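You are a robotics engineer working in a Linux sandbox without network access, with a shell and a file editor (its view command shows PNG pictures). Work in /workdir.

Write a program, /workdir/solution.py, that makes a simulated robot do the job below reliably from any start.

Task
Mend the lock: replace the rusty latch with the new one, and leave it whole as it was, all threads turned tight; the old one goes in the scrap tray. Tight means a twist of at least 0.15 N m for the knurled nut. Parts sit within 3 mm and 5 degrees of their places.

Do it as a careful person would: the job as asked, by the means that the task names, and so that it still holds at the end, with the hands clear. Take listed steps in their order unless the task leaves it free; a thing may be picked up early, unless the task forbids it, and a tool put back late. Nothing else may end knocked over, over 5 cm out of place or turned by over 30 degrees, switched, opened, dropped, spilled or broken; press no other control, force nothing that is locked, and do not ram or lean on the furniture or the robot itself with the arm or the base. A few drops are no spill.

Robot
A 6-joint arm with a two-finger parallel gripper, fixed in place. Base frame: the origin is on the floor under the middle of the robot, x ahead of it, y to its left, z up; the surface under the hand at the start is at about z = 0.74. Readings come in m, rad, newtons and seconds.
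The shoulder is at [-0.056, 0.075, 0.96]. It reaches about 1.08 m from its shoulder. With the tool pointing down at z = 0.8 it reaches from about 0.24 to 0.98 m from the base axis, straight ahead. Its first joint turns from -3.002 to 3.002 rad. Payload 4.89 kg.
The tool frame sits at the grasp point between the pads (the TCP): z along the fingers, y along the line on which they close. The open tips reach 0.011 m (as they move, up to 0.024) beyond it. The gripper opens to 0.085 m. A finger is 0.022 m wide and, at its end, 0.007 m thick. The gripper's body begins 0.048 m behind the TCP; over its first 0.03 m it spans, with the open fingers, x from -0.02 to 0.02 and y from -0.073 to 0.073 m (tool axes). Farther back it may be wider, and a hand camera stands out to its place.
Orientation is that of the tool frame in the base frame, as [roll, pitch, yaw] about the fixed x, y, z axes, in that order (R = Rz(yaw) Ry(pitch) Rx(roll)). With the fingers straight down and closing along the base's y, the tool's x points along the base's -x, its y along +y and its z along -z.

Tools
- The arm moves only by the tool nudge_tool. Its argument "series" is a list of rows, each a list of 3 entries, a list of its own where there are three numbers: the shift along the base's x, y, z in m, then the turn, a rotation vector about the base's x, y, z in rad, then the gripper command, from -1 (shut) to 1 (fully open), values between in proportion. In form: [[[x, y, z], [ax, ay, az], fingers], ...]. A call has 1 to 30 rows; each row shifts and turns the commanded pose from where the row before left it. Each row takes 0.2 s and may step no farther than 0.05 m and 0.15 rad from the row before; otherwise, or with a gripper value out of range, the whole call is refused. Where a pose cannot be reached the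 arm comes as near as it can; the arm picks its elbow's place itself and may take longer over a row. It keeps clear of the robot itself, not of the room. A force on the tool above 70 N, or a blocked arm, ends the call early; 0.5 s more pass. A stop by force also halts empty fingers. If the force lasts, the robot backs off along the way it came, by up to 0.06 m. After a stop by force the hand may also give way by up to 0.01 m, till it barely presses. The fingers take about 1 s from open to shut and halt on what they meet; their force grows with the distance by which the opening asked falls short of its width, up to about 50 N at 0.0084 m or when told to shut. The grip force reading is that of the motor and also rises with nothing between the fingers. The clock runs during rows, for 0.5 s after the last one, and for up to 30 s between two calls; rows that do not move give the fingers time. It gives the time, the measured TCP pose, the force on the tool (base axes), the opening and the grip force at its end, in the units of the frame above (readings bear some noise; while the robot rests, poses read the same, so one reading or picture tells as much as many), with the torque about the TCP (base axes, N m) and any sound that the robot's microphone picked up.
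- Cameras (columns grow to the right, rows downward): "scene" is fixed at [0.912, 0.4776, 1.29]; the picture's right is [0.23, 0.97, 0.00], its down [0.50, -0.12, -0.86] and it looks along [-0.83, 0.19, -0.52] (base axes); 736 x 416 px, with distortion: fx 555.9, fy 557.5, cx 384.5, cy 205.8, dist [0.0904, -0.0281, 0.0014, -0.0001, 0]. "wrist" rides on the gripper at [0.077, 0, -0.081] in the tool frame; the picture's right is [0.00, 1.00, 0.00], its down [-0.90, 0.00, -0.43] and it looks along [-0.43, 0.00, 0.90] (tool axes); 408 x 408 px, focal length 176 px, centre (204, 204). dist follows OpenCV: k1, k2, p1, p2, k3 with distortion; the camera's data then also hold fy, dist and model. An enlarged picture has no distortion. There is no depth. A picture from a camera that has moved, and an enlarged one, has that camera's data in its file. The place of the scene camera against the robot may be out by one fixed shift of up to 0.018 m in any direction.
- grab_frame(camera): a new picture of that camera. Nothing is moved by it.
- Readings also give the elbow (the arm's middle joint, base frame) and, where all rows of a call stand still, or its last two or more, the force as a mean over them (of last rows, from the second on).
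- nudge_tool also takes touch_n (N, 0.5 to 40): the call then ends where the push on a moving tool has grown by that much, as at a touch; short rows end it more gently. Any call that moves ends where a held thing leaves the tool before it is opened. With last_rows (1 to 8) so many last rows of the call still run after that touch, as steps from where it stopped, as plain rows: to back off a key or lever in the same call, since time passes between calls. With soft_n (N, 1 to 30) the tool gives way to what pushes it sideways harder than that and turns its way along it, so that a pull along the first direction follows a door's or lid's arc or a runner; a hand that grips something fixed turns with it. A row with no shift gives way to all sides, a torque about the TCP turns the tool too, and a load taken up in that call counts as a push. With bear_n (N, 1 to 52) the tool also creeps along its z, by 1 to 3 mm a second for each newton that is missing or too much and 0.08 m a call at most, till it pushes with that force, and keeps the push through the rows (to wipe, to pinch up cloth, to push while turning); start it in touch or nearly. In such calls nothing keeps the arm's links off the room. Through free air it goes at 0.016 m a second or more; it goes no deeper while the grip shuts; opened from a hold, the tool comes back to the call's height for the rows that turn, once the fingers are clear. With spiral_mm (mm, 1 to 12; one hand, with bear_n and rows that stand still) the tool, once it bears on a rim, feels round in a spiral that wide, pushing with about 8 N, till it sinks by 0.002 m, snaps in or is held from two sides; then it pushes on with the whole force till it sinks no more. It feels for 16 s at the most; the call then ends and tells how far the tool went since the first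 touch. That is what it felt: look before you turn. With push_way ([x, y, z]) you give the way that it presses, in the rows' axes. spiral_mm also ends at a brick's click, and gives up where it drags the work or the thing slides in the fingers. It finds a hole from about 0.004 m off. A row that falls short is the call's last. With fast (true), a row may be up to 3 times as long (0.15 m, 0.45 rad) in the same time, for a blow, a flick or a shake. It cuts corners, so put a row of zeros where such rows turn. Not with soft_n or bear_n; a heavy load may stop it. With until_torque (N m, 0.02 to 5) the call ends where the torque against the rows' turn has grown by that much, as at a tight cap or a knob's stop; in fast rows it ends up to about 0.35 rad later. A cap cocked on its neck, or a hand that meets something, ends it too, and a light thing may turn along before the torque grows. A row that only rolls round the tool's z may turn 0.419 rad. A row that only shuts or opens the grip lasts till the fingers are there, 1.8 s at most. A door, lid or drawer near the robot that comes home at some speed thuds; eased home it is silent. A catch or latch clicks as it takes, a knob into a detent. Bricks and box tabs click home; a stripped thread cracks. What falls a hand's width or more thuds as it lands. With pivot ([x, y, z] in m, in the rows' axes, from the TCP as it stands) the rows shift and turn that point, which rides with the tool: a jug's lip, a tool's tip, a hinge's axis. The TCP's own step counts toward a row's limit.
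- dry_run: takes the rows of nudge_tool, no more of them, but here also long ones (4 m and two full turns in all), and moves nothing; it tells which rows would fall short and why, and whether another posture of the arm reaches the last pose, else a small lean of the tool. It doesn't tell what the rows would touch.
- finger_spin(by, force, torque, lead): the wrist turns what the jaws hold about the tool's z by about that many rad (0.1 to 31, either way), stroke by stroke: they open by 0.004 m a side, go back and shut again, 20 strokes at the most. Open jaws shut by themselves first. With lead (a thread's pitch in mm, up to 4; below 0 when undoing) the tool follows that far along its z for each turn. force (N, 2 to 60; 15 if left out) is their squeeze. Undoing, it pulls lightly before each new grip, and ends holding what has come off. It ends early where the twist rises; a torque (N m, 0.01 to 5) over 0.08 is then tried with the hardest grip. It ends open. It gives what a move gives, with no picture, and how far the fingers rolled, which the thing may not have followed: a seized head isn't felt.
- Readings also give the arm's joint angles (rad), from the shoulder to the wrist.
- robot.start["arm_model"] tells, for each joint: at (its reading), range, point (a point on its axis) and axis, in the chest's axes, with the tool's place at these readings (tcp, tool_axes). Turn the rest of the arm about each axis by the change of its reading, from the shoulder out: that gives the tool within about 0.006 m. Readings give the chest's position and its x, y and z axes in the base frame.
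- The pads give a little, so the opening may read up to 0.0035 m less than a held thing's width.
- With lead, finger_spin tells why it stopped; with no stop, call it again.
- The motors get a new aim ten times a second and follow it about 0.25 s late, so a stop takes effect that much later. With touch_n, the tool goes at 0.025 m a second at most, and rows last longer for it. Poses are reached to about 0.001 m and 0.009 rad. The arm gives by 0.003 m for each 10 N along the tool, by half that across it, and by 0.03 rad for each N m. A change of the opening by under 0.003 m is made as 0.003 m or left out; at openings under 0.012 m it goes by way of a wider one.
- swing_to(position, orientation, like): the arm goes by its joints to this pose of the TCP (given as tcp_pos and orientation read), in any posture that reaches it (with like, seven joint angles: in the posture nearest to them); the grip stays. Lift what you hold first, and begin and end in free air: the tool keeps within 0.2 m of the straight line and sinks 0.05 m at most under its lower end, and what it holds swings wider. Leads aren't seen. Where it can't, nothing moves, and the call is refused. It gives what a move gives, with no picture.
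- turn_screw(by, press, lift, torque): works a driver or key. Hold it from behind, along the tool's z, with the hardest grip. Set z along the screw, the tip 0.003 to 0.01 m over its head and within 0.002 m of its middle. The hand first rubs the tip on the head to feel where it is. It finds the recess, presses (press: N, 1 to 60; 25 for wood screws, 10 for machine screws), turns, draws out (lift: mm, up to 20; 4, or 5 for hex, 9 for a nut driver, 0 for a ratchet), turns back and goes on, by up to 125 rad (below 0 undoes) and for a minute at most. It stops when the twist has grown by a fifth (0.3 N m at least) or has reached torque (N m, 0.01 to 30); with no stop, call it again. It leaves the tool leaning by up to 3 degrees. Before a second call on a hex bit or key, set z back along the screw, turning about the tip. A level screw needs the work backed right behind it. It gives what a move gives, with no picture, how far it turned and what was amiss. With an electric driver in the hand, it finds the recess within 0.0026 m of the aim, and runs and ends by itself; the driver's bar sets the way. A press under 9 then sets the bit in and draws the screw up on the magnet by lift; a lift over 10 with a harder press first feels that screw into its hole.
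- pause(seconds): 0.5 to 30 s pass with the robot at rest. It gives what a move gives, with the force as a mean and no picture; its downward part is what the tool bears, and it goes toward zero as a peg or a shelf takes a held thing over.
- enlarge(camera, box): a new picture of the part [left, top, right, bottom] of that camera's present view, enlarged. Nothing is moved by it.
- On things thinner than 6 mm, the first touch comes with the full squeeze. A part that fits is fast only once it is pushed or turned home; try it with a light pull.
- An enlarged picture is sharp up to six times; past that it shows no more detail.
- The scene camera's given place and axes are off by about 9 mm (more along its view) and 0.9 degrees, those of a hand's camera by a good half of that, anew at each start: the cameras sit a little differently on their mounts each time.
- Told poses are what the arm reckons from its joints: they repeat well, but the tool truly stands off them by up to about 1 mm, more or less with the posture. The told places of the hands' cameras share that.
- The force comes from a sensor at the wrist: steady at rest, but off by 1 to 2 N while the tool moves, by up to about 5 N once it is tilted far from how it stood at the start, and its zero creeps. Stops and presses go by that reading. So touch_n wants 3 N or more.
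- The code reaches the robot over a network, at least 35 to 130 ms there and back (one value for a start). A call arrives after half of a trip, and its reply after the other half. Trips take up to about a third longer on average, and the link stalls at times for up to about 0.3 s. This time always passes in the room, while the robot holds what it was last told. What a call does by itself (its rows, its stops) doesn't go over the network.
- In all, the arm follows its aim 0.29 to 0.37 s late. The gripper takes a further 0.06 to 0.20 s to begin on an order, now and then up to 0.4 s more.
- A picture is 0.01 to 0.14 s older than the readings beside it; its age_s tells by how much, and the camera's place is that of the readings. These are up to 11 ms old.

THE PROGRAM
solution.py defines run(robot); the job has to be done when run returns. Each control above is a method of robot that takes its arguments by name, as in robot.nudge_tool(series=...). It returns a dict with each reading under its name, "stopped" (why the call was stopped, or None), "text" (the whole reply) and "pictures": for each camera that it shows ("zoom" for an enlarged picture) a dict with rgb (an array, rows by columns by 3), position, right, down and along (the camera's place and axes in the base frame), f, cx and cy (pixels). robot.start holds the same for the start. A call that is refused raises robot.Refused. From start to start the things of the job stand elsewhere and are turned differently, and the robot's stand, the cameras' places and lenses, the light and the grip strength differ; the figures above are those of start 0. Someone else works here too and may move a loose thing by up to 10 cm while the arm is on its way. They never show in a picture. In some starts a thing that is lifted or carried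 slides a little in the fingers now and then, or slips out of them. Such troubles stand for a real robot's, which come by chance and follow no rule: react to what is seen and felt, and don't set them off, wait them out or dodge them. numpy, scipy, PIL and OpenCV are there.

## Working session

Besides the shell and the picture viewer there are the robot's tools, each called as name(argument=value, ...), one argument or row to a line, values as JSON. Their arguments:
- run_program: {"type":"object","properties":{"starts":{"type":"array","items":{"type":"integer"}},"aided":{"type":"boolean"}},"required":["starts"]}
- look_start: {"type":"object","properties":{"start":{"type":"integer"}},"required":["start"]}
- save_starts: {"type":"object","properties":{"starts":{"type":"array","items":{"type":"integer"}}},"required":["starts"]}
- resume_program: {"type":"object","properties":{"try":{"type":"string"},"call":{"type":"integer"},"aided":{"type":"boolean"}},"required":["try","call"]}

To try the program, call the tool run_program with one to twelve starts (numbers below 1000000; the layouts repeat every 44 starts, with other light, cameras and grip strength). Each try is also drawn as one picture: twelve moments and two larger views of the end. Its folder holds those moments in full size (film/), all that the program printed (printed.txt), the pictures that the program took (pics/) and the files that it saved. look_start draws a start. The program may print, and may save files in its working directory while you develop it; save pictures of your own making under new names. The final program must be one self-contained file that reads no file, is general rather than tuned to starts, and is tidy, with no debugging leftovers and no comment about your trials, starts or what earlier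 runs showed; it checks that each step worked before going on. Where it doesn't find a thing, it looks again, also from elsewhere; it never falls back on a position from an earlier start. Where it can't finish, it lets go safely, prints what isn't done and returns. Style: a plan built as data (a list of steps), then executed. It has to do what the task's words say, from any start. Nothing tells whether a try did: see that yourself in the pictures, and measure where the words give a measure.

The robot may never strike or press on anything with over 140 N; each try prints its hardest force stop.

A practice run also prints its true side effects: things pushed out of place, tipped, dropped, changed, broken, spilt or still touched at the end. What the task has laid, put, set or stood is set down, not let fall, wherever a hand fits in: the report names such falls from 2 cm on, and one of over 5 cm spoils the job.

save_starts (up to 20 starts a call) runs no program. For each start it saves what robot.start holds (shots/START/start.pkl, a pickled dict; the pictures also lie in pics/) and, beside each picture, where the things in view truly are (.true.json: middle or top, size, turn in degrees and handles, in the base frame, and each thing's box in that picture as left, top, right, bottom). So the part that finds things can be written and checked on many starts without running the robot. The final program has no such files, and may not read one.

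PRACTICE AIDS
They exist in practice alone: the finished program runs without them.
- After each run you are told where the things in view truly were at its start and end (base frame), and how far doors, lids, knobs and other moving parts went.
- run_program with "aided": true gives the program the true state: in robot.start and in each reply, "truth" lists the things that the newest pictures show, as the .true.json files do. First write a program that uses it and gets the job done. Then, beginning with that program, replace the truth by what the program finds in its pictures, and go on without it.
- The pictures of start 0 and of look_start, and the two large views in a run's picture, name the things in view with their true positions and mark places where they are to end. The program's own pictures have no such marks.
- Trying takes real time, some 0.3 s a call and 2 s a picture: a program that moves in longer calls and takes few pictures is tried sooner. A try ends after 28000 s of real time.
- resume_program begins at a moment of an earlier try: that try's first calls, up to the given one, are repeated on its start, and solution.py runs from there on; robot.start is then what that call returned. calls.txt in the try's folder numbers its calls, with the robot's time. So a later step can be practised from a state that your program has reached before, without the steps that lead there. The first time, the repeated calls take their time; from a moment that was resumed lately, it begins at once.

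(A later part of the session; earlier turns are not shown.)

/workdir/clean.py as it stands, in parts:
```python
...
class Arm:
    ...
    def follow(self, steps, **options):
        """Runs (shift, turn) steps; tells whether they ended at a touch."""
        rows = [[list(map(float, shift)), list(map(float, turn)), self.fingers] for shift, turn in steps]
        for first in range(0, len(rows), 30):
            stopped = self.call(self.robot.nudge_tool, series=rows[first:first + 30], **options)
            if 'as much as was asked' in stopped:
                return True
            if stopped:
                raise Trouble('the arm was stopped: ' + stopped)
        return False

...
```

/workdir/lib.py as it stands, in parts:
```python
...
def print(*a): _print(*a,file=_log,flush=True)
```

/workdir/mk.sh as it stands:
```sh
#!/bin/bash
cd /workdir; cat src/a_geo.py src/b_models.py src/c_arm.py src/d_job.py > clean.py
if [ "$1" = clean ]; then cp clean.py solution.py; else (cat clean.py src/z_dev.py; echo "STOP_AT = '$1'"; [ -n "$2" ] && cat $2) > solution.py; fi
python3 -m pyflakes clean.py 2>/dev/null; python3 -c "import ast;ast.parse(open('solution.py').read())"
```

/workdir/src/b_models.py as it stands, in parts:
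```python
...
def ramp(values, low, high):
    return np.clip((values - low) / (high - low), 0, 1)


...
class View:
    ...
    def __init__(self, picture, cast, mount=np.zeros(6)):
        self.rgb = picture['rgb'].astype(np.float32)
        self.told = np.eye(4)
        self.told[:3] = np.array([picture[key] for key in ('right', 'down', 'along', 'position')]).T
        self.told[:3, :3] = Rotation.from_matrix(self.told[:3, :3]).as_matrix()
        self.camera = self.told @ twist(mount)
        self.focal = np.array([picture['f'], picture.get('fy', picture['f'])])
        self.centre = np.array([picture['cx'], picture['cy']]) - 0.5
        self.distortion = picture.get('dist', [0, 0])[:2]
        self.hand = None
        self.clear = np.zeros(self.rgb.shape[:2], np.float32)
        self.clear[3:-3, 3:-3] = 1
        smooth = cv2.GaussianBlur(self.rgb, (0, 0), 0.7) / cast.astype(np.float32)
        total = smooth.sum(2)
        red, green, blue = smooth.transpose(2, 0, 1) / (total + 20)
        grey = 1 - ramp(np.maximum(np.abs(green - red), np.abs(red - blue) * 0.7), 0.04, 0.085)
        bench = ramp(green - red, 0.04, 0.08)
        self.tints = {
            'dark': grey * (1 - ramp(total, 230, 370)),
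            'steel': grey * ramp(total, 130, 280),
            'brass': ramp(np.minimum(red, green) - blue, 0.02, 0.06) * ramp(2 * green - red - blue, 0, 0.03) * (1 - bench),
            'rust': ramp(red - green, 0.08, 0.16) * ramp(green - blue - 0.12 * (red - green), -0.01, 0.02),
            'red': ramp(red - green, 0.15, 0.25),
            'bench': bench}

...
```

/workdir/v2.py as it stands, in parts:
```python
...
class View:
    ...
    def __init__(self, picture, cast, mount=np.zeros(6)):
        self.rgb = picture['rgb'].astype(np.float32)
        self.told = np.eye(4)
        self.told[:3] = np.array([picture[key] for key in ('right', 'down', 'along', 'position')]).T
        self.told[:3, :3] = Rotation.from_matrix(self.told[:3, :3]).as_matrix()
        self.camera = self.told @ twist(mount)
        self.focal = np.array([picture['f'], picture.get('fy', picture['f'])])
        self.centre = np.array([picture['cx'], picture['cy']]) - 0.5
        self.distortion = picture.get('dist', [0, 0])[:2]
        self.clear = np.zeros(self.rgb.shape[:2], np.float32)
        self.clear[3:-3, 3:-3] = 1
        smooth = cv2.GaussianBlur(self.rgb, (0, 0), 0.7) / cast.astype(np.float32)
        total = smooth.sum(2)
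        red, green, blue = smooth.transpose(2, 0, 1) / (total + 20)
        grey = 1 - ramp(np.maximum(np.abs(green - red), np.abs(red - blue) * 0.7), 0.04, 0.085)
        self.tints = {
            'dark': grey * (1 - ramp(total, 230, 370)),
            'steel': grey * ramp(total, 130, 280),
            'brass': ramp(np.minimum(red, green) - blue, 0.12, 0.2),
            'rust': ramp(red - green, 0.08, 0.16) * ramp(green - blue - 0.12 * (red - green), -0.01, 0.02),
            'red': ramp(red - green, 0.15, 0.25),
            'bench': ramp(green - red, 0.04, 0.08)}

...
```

View /tmp/a.png

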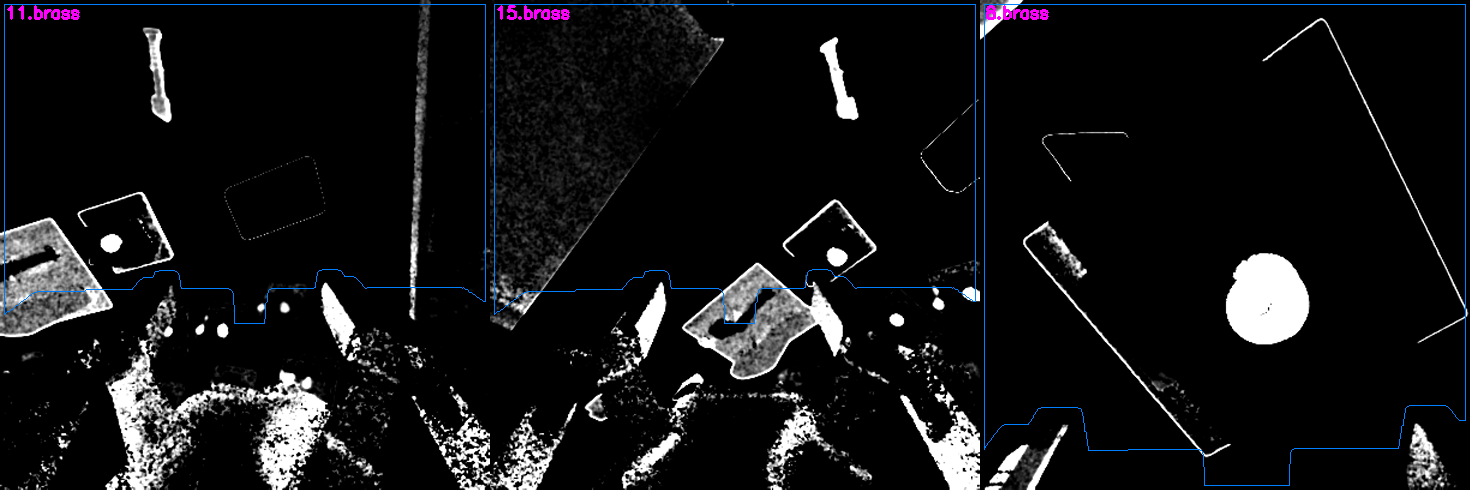

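```bash
cd /workdir; python3 - <<'E'
p='/workdir/src/b_models.py'; s=open(p).read()
s=s.replace("""'brass': ramp(np.minimum(red, green) - blue, 0.02, 0.06) * ramp(2 * green - red - blue, 0, 0.03) * (1 - bench),""","""'brass': ramp(yellow, 0.75, 1.25) * ramp(2 * green - red - blue, -0.01, 0.02),""")
s=s.replace("""            'bench': bench}""","""            'bench': ramp(green - red, 0.04, 0.08)}""")
s=s.replace("""        bench = ramp(green - red, 0.04, 0.08)
""","""        glare = np.interp(total, [350, 550, 700], [0.15, 0.065, 0.03]).astype(np.float32)    # bright brass is pale
        yellow = (np.minimum(red, green) - blue) / glare
""")
open(p,'w').write(s)
E
./mk.sh
```

```text
(no output)
```

run_program(
  starts=[21],
  aided=true,
)

```text
start 21: the program ran to its end; ended at 1070 s after 285 calls; force stops 0; side effects: none; picture: runs/016_start21/film.png
truly, at the start (base frame, m): new latch middle [0.114, 0.624, 0.748], turned 174.0 degrees; lock cover middle [0.455, 0.7, 0.794], turned 0.0 degrees; knurled nut middle [0.408, 0.672, 0.791], turned 0.0 degrees; knurled nut middle [0.499, 0.697, 0.791], turned 0.0 degrees; rusty latch middle [0.476, 0.719, 0.769], turned 0.0 degrees; scrap tray top [0.288, 0.555, 0.744], turned -79.0 degrees; scrap tray middle [0.288, 0.555, 0.751], turned -79.0 degrees; folded blue shorts middle [-0.285, 0.837, 0.764], turned 1.0 degrees; folded blue shorts middle [-0.288, 0.83, 0.748], turned -1.0 degrees
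truly, at the end (base frame, m): new latch middle [0.475, 0.719, 0.769], turned 0.0 degrees; lock cover middle [0.455, 0.7, 0.794], turned 0.0 degrees; knurled nut middle [0.408, 0.672, 0.791], turned 139.0 degrees; knurled nut middle [0.499, 0.697, 0.791], turned -38.0 degrees; rusty latch middle [0.289, 0.555, 0.752], turned 101.0 degrees; scrap tray top [0.288, 0.555, 0.744], turned -79.0 degrees; shank middle [0.653, 0.69, 0.779], turned 0.0 degrees; leather sole middle [0.705, 0.799, 0.779], turned 0.0 degrees; parts board middle [0.705, 0.74, 0.767], turned 0.0 degrees; leaflet middle [0.295, 0.921, 0.873], turned -10.0 degrees; cork filler middle [0.759, 0.691, 0.762], turned 0.0 degrees; scrap tray middle [0.288, 0.555, 0.751], turned -79.0 degrees; toe plate middle [0.819, 0.691, 0.762], turned 0.0 degrees
The lock is mended and the rusty latch is in the scrap tray.
```

```bash
cd /workdir; sed -n '/unscrew the first/,$p' runs/016_start21/log.txt | sed 's/the force on the tool changed by as much as was asked.*/TOUCH/; s/nudge_tool //; s/ F \[[^]]*\]//' | cut -c1-190; cat runs/016_start21/printed.txt
```

```text
  56.6 STEP unscrew the first nut and lay it aside call 35 cpu 5
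  64.2   fit#11 locate nut [15, 16] 0.95 (408.5 671.3 784.9 | 0.6 0.4 -0.4)  T[0.408, 0.672, 0.791] 0.0 0
  68.3   align [[-1.0, 0.4, -2.4], [-0.0, 0.0, -2.6]]
  71.5     46 [408.  671.6 810.4] w 0.0363  
 139.6     47 finger_spin [407.8 672.  812.8] w 0.0328  ['fingers rolled: -15.01']
 216.6     48 finger_spin [407.3 671.8 814.8] w 0.0319  ['fingers rolled: -15.882']
 262.5     49 finger_spin [408.1 671.9 821.6] w 0.0209 it has come off its thread and is still held ['fingers rolled: -9.425']
 264.8     51 [408.  672.  830.8] w 0.0209  
 268.6   fit#12 inspect nut [19] 0.96 (440.3 566.9 811.8 | 0.0 1.0 172.2) hand (-0.5 -0.2 -25.8 | -0.0 1.0 0.0) T[0.439, 0.567, 0.818] 100.0 0
 274.2     55 [439.4 567.3 766.5] w 0.0209 stopped in row 25: the force on the tool changed by as much as was ask 
 287.3   fit#13 locate nut [20, 21] 1.00 (439.5 566.5 740.4 | 1.1 -0.4 172.2)  T[0.439, 0.567, 0.746] 100.0 0
 287.3 STEP unscrew the second nut and lay it aside call 62 cpu 5
 291.5   fit#14 locate nut [22, 23] 0.93 (499.4 696.0 785.4 | -0.4 0.2 -0.4)  T[0.499, 0.697, 0.791] 0.0 0
 295.2   align [[-1.0, 0.4, -2.8], [0.0, -0.1, 5.8]]
 298.2     72 [499.1 696.5 811.8] w 0.0361  
 367.6     73 finger_spin [499.1 696.6 813.9] w 0.0328  ['fingers rolled: -15.184']
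 431.0     74 finger_spin [498.8 697.  816.5] w 0.0328  ['fingers rolled: -12.566']
 477.1     75 finger_spin [499.1 697.3 822.9] w 0.022 it has come off its thread and is still held ['fingers rolled: -9.425']
 479.3     77 [499.2 696.9 831.7] w 0.022  
 483.2   fit#15 inspect nut [26] 0.99 (324.8 699.2 811.3 | -0.1 1.0 -174.4) hand (-1.2 -0.1 -27.0 | -0.0 1.3 0.0) T[0.323, 0.699, 0.816] -50.0 1
 488.5     81 [323.8 699.4 768.5] w 0.022 stopped in row 23: the force on the tool changed by as much as was ask 
 501.4   fit#16 locate nut [27, 28] 0.98 (324.0 699.2 739.0 | 0.5 0.1 -174.4)  T[0.323, 0.7, 0.746] -51.0 0
 501.4 STEP lift the cover off call 88 cpu 6
 506.6   fit#17 locate cover [29, 30] 0.89 (455.6 699.4 782.1 | 0.6 0.2 -0.3)  T[0.455, 0.7, 0.794] 0.0 0
 511.6   align [[-0.4, 0.7, 0.7], [0.5, -1.0, 0.7], [-0.7, 0.3, -5.5]]
 514.8     100 [449.6 693.4 811.3] w 0.0407  
 517.8     102 [449.4 693.4 823.3] w 0.026  
 522.6   fit#18 inspect cover [34] 0.99 (448.0 435.1 805.8 | 0.4 2.1 -0.0) hand (4.9 5.6 -32.4 | 0.7 2.1 -0.1) T[0.448, 0.436, 0.818] 0.0 3
 528.0     106 [441.5 429.6 772.2] w 0.026 stopped in row 23: the force on the tool changed by as much as was ask 
 536.0   fit#19 locate cover [35, 36] 0.96 (447.6 435.4 740.0 | -0.0 -0.1 -0.1)  T[0.447, 0.436, 0.752] 0.0 0
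 536.0 STEP put the rusty latch in the scrap tray call 113 cpu 6
 541.1   fit#20 locate rusty latch [37, 38] 0.91 (476.2 718.4 760.5 | -0.1 -0.3 -0.4)  T[0.476, 0.719, 0.769] 0.0 0
 545.3   align [[-1.2, -0.0, -1.8], [0.0, -0.3, -1.9]]
 548.3     123 [481.1 717.5 787.5] w 0.0147  
 551.9     125 [480.6 718.4 811.3] w 0.0099  
 561.9   fit#21 locate scrap tray [41, 42] 0.98 (288.3 554.0 739.4 | 0.3 0.5 100.8)  T[0.288, 0.555, 0.751] -79.0 0
 564.2   fit#22 inspect rusty latch [43] 0.98 (289.4 554.5 812.7 | 0.2 -1.4 100.6) hand (-4.5 -0.2 -25.4 | 0.1 -1.7 -0.5) T[0.289, 0.555, 0.82] 101.0 0
 569.7     135 [287.6 559.2 770.6] w 0.0099 stopped in row 24: the force on the tool changed by as much as was ask 
 577.9   fit#23 locate rusty latch [44, 45] 0.98 (289.0 554.2 743.6 | -0.1 -0.5 100.7)  T[0.289, 0.555, 0.752] 101.0 0
 580.8   fit#24 locate scrap tray [46, 47] 0.98 (288.7 554.3 739.5 | -0.2 -0.1 100.8)  T[0.288, 0.555, 0.751] -79.0 0
 580.8 STEP fit the new latch call 146 cpu 7
 587.7   fit#25 locate new latch [48, 49] 0.98 (113.8 623.7 740.7 | -0.1 -0.7 173.2)  T[0.114, 0.624, 0.748] 174.0 0
 592.0   align [[-1.0, 0.2, -2.8], [0.1, -0.3, -2.6]]
 595.2     156 [108.  624.6 767. ] w 0.0253  
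 599.1     158 [108.2 624.7 791. ] w 0.0099  
 610.6   fit#26 inspect new latch [52] 1.00 (477.9 718.4 809.1 | -0.0 -0.4 -1.3) hand (5.0 -0.5 -28.4 | -0.1 -0.6 179.3) T[0.477, 0.718, 0.817] -1.0 1
 613.7     163 [482.3 718.4 813.6] w 0.0099  
 620.9   align [[-1.9, -0.1, 7.2], [0.4, -0.2, 7.4], [-0.3, -0.2, -1.0], [-0.3, -0.2, -0.9], [-0.2, 0.8, -1.0], [0.5, -0.5, -1.1]]
 624.2     176 [481.  718.4 790.4] w 0.0099 stopped in row 14: the force on the tool changed by as much as was ask 
 640.0   fit#27 locate new latch [59, 60] 0.89 (475.8 718.1 760.6 | 0.1 0.2 -0.4)  T[0.475, 0.719, 0.769] 0.0 0
 640.0 STEP put the cover back call 184 cpu 7
 645.1   fit#28 locate cover [61, 62] 0.93 (447.8 435.4 739.7 | -0.1 -0.3 -0.1)  T[0.447, 0.436, 0.752] 0.0 0
 648.3   align [[-0.4, 0.3, -0.1]]
 651.3     192 [441.7 429.7 769. ] w 0.0416  
 654.3     194 [441.3 429.4 781.1] w 0.026  
 660.1   fit#29 inspect cover [64] 0.95 (455.2 699.7 806.3 | -0.0 1.2 2.3) hand (4.9 6.1 -31.7 | 0.0 1.4 2.7) T[0.455, 0.7, 0.818] 3.0 2
 662.6     198 [449.6 694.  824.1] w 0.026  
 669.8   align [[-0.2, -0.1, -46.3], [-0.4, -0.1, -0.9], [-0.4, -0.1, -1.2], [1.0, 0.3, -0.6], [-0.4, -0.1, -0.7], [-0.4, -0.2, -0.7]]
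 672.6     211 [449.1 694.2 813.7] w 0.026 stopped in row 11: the force on the tool changed by as much as was ask 
 680.3   fit#30 locate cover [71, 72] 0.91 (455.6 699.8 782.3 | 0.4 0.2 -0.2)  T[0.455, 0.7, 0.794] 0.0 0
 680.3 STEP screw the first nut tight call 218 cpu 8
 685.0   fit#31 locate nut [73, 74] 1.00 (439.6 566.5 740.1 | 2.2 -0.5 172.2)  T[0.439, 0.567, 0.746] 100.0 0
 689.1   align [[-0.7, 0.8, 2.8], [0.0, -0.6, 2.7]]
 692.3     228 [439.3 568.2 765.7] w 0.0361  
 695.2     230 [439.3 568.1 775.1] w 0.022  
 699.6   fit#32 inspect nut [77] 0.97 (408.4 670.1 812.9 | 0.3 -0.2 58.9) hand (-1.3 -0.2 -25.1 | -0.0 -0.0 -0.0) T[0.408, 0.671, 0.819] 107.0 1
 702.4     234 [408.4 671.7 819.2] w 0.022  
 703.6   align [[-0.3, 1.5, -0.2], [-0.0, -0.0, -0.8]]
 705.7     238 [408.4 672.3 815.6] w 0.0216 stopped in row 6: the force on the tool changed by as much as was aske 
 769.3     239 finger_spin [407.8 671.8 815. ] w 0.0328  ['fingers rolled: 18.5']
 832.9     240 finger_spin [408.2 671.8 813.6] w 0.0332  ['fingers rolled: 15.708']
 859.5     241 finger_spin [407.9 671.8 813.5] w 0.0319 the twist at the wrist rose to the torque asked for ['fingers rolled: 2.566']
 870.6   fit#33 locate nut [80, 81] 0.94 (408.3 671.1 785.4 | -0.5 -0.1 -42.2)  T[0.408, 0.672, 0.791] 138.0 0
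 870.6 STEP screw the second nut tight call 248 cpu 8
 873.8   fit#34 locate nut [82, 83] 0.98 (324.0 698.6 740.1 | 1.1 0.1 -174.4)  T[0.323, 0.7, 0.746] -51.0 0
 876.8   align [[0.1, 0.6, -1.0]]
 880.2     256 [323.7 699.  765.7] w 0.0361  
 883.0     258 [323.6 699.  774.8] w 0.0216  
 888.0   fit#35 inspect nut [85] 0.96 (500.7 695.8 813.0 | -0.3 0.7 54.3) hand (0.1 -0.3 -25.5 | 0.0 0.7 -0.0) T[0.5, 0.697, 0.819] -60.0 1
 890.9     262 [499.8 696.3 819.2] w 0.0216  
 896.9   align [[-1.0, 0.1, -0.6], [0.1, -0.5, -1.0], [0.3, 0.5, -0.7], [-0.1, -0.5, -0.6], [0.3, 0.5, -0.5], [-0.1, -0.3, -0.7]]
 899.0     274 [498.8 696.4 815.7] w 0.0211 stopped in row 7: the force on the tool changed by as much as was aske 
 963.8     275 finger_spin [499.  696.4 814.3] w 0.0319  ['fingers rolled: 18.5']
1025.7     276 finger_spin [499.2 696.9 812.7] w 0.0319  ['fingers rolled: 15.708']
1053.3     277 finger_spin [499.1 696.7 812.6] w 0.0319 the twist at the wrist rose to the torque asked for ['fingers rolled: 2.688']
1065.3   fit#36 locate nut [92, 93] 0.97 (499.2 696.3 785.4 | -1.1 0.9 -72.4)  T[0.499, 0.697, 0.791] -38.0 0
1065.3 STEP get the hand clear call 284 cpu 9
The lock is mended and the rusty latch is in the scrap tray.
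```

```bash
cd /workdir; cat > solution.py <<'E'
import numpy as np
def run(robot):
    def row(turn,g,n=1):
        return robot.nudge_tool(series=[[[0,0,0],[0,0,turn],g]]*n+([[[0,0,0],[0,0,0],g]]*2 if turn else []))
    r=row(0,-1); print('grip',r['gripper_width'],r['wrist_torque'],r['joint angles'][6])
    o=[]
    for i in range(5):
        r=row(-0.006,-1); o.append((r['joint angles'][6],r['wrist_torque'][2]))
        if abs(o[-1][1])>0.27: break
    print('tighter',o); o=[]
    for i in range(16):
        r=row(0.01 if i<12 else 0.05,-1); o.append((r['joint angles'][6],r['wrist_torque'][2]))
    print('looser',o)
E
```

```text
(no output)
```

resume_program(
  try="016_start21",
  call=277,
)

```text
start 21: the program ran to its end; ended at 1082 s after 22 calls; force stops 0; side effects: lock nut is still touched; picture: runs/017_start21/film.png
truly, at the start (base frame, m): new latch middle [0.114, 0.624, 0.748], turned 174.0 degrees; lock cover middle [0.455, 0.7, 0.794], turned 0.0 degrees; knurled nut middle [0.408, 0.672, 0.791], turned 0.0 degrees; knurled nut middle [0.499, 0.697, 0.791], turned 0.0 degrees; rusty latch middle [0.476, 0.719, 0.769], turned 0.0 degrees; scrap tray top [0.288, 0.555, 0.744], turned -79.0 degrees; scrap tray middle [0.288, 0.555, 0.751], turned -79.0 degrees; folded blue shorts middle [-0.285, 0.837, 0.764], turned 1.0 degrees; folded blue shorts middle [-0.288, 0.83, 0.748], turned -1.0 degrees
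truly, at the end (base frame, m): new latch middle [0.475, 0.719, 0.769], turned 0.0 degrees; lock cover middle [0.455, 0.7, 0.794], turned 0.0 degrees; knurled nut middle [0.408, 0.672, 0.791], turned 139.0 degrees; knurled nut middle [0.499, 0.697, 0.791], turned -23.0 degrees; rusty latch middle [0.289, 0.555, 0.752], turned 101.0 degrees; scrap tray top [0.288, 0.555, 0.744], turned -79.0 degrees; shank middle [0.653, 0.69, 0.779], turned 0.0 degrees; parts board middle [0.705, 0.74, 0.767], turned 0.0 degrees; leather sole middle [0.705, 0.799, 0.779], turned 0.0 degrees; cork filler middle [0.759, 0.691, 0.762], turned 0.0 degrees; scrap tray middle [0.288, 0.555, 0.751], turned -79.0 degrees; leaflet middle [0.295, 0.921, 0.873], turned -10.0 degrees; toe plate middle [0.819, 0.691, 0.762], turned 0.0 degrees
grip 0.0211 [0.1, -0.09, -0.06] 2.105
tighter [(2.107, -0.07), (2.114, 0.01), (2.119, 0.07), (2.126, 0.12), (2.131, 0.11)]
looser [(2.128, -0.14), (2.121, -0.16), (2.107, -0.21), (2.1, -0.12), (2.087, -0.18), (2.08, -0.18), (2.068, -0.23), (2.059, -0.17), (2.047, -0.19), (2.04, -0.16), (2.028, -0.21), (2.021, -0.2), (1.972, -0.17), (1.916, -0.23), (1.866, -0.19), (1.815, -0.14)]
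```

```bash
cd /workdir; cat > solution.py <<'E'
import numpy as np
def run(robot):
    def row(turn,g,n=1):
        return robot.nudge_tool(series=[[[0,0,0],[0,0,turn],g]]*n+([[[0,0,0],[0,0,0],g]]*3 if turn else []))
    print('zero',[robot.pause(seconds=1)['wrist_torque'][2] for _ in range(4)])
    r=row(0,-1); print('grip',r['gripper_width'],[robot.pause(seconds=1)['wrist_torque'][2] for _ in range(3)],r['joint angles'][6])
    def sweep(tag,step,n,lim=9):
        o=[]
        for i in range(n):
            r=row(step,-1); o.append(f"{r['joint angles'][6]:.2f}:{r['wrist_torque'][2]:.2f}")
            if abs(r['wrist_torque'][2])>lim: break
        print(tag,' '.join(o))
    sweep('looser',0.1,16); sweep('tighter',-0.1,32,0.6); sweep('looser',0.1,12)
E
```

```text
(no output)
```

resume_program(
  try="016_start21",
  call=277,
)

```text
start 21: the program ran to its end; ended at 1153 s after 68 calls; force stops 0; side effects: lock nut is still touched; picture: runs/018_start21/film.png
truly, at the start (base frame, m): new latch middle [0.114, 0.624, 0.748], turned 174.0 degrees; lock cover middle [0.455, 0.7, 0.794], turned 0.0 degrees; knurled nut middle [0.408, 0.672, 0.791], turned 0.0 degrees; knurled nut middle [0.499, 0.697, 0.791], turned 0.0 degrees; rusty latch middle [0.476, 0.719, 0.769], turned 0.0 degrees; scrap tray top [0.288, 0.555, 0.744], turned -79.0 degrees; scrap tray middle [0.288, 0.555, 0.751], turned -79.0 degrees; folded blue shorts middle [-0.285, 0.837, 0.764], turned 1.0 degrees; folded blue shorts middle [-0.288, 0.83, 0.748], turned -1.0 degrees
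truly, at the end (base frame, m): new latch middle [0.475, 0.719, 0.769], turned 0.0 degrees; lock cover middle [0.455, 0.7, 0.794], turned 0.0 degrees; knurled nut middle [0.408, 0.672, 0.791], turned 139.0 degrees; knurled nut middle [0.499, 0.697, 0.792], turned 12.0 degrees; rusty latch middle [0.289, 0.555, 0.752], turned 101.0 degrees; scrap tray top [0.288, 0.555, 0.744], turned -79.0 degrees; shank middle [0.653, 0.69, 0.779], turned 0.0 degrees; parts board middle [0.705, 0.74, 0.767], turned 0.0 degrees; leather sole middle [0.705, 0.799, 0.779], turned 0.0 degrees; cork filler middle [0.759, 0.691, 0.762], turned 0.0 degrees; scrap tray middle [0.288, 0.555, 0.751], turned -79.0 degrees; leaflet middle [0.295, 0.921, 0.873], turned -10.0 degrees; toe plate middle [0.819, 0.691, 0.762], turned 0.0 degrees
zero [-0.01, -0.01, -0.02, -0.01]
grip 0.0211 [-0.05, -0.07, -0.06] 2.105
looser 2.01:-0.24 1.91:-0.16 1.81:-0.14 1.71:-0.09 1.61:-0.06 1.50:-0.03 1.40:-0.02 1.31:-0.03 1.21:-0.03 1.10:-0.03 1.01:-0.02 0.90:-0.03 0.80:-0.02 0.70:-0.03 0.60:-0.04 0.51:-0.03
tighter 0.61:-0.03 0.70:0.00 0.81:0.00 0.90:-0.02 1.00:-0.04 1.10:0.00 1.21:0.00 1.31:-0.01 1.40:0.01 1.50:0.00 1.60:0.01 1.70:0.03 1.80:0.08 1.90:0.09 2.00:0.17 2.10:0.22 2.20:0.26 2.29:0.30 2.40:0.23 2.50:0.18 2.60:0.13 2.70:0.00 2.81:-0.04 2.90:0.13 3.00:0.32 3.05:0.21 3.06:0.22 3.06:0.24 3.06:0.15 3.06:0.21 3.06:0.15 3.06:0.13
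looser 2.96:-0.02 2.87:-0.22 2.77:-0.24 2.67:-0.25 2.57:-0.17 2.47:-0.16 2.37:-0.18 2.26:-0.10 2.16:-0.05 2.06:-0.03 1.96:-0.02 1.86:-0.03
```

```bash
cd /workdir; cat > solution.py <<'E'
import numpy as np
def run(robot):
    def row(turn,g,n=1,**k):
        return robot.nudge_tool(series=[[[0,0,0],[0,0,turn],g]]*n+([[[0,0,0],[0,0,0],g]]*3 if turn else []),**k)
    r=robot.finger_spin(by=6,force=15,torque=1.0,lead=0.8); print(r['text'][-420:], r['time'], r['joint angles'][6])
    def sweep(tag,step,n,lim=9):
        o=[]
        for i in range(n):
            r=row(step,-1); o.append(f"{r['joint angles'][6]:.2f}:{r['wrist_torque'][2]:.2f}")
            if abs(r['wrist_torque'][2])>lim: break
        print(tag,' '.join(o))
    row(0,-1); sweep('looser',0.1,10)
    row(0,-0.15); z=robot.pause(seconds=0.5)['wrist_torque'][2]; row(0,-1)
    r=row(-0.04,-1,27,until_torque=0.22); print(z,r['stopped'],r['joint angles'][6],r['wrist_torque'],[robot.pause(seconds=0.5)['wrist_torque'][2] for _ in range(3)])
    sweep('looser',0.1,8)
E
```

```text
(no output)
```

resume_program(
  try="016_start21",
  call=277,
)

```text
start 21: the program ran to its end; ended at 1124 s after 27 calls; force stops 0; side effects: lock nut is still touched; picture: runs/019_start21/film.png
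truly, at the start (base frame, m): new latch middle [0.114, 0.624, 0.748], turned 174.0 degrees; lock cover middle [0.455, 0.7, 0.794], turned 0.0 degrees; knurled nut middle [0.408, 0.672, 0.791], turned 0.0 degrees; knurled nut middle [0.499, 0.697, 0.791], turned 0.0 degrees; rusty latch middle [0.476, 0.719, 0.769], turned 0.0 degrees; scrap tray top [0.288, 0.555, 0.744], turned -79.0 degrees; scrap tray middle [0.288, 0.555, 0.751], turned -79.0 degrees; folded blue shorts middle [-0.285, 0.837, 0.764], turned 1.0 degrees; folded blue shorts middle [-0.288, 0.83, 0.748], turned -1.0 degrees
truly, at the end (base frame, m): new latch middle [0.475, 0.719, 0.769], turned 0.0 degrees; lock cover middle [0.455, 0.7, 0.794], turned 0.0 degrees; knurled nut middle [0.408, 0.672, 0.791], turned 139.0 degrees; knurled nut middle [0.499, 0.697, 0.792], turned 24.0 degrees; rusty latch middle [0.289, 0.555, 0.752], turned 101.0 degrees; scrap tray top [0.288, 0.555, 0.744], turned -79.0 degrees; parts board middle [0.705, 0.74, 0.767], turned 0.0 degrees; leather sole middle [0.705, 0.799, 0.779], turned 0.0 degrees; scrap tray middle [0.288, 0.555, 0.751], turned -79.0 degrees; cork filler middle [0.759, 0.691, 0.762], turned 0.0 degrees; leaflet middle [0.295, 0.921, 0.873], turned -10.0 degrees
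s: [0.4985, 0.6974, 0.8118]
orientation: [3.131, -0.012, 2.177]
ft_force: [0.5, -0.3, 0.9]
mean force: [0.4, -0.53, 0.56]
wrist_torque: [0.02, 0.04, 0.0]
gripper_width: 0.0323
grip_force: 0.1
joint angles: [0.843, 0.958, 0.0, 1.009, 1.981, 1.562, 1.808]
elbow: [0.2861, 0.264, 1.204]
chest position: [-0.0001, -0.0, 0.9602]
chest axes: [[1.0, 0.0, 0.0], [0.0, 1.0, 0.0], [0.0, 0.0, 1.0]]
fingers rolled: 6.004
strokes: 3 1084.2 1.808
looser 1.72:-0.08 1.62:-0.21 1.52:-0.22 1.42:-0.26 1.31:-0.16 1.22:-0.24 1.11:-0.12 1.01:-0.11 0.91:-0.07 0.81:-0.03
-0.01 stopped in row 12: the torque grew by the amount asked; the commanded pose is now the measured one 1.232 [-0.12, 0.12, -0.19] [-0.07, -0.05, -0.04]
looser 1.12:-0.07 1.03:-0.04 0.92:-0.01 0.82:-0.03 0.72:-0.04 0.62:-0.01 0.53:-0.02 0.42:-0.01
```

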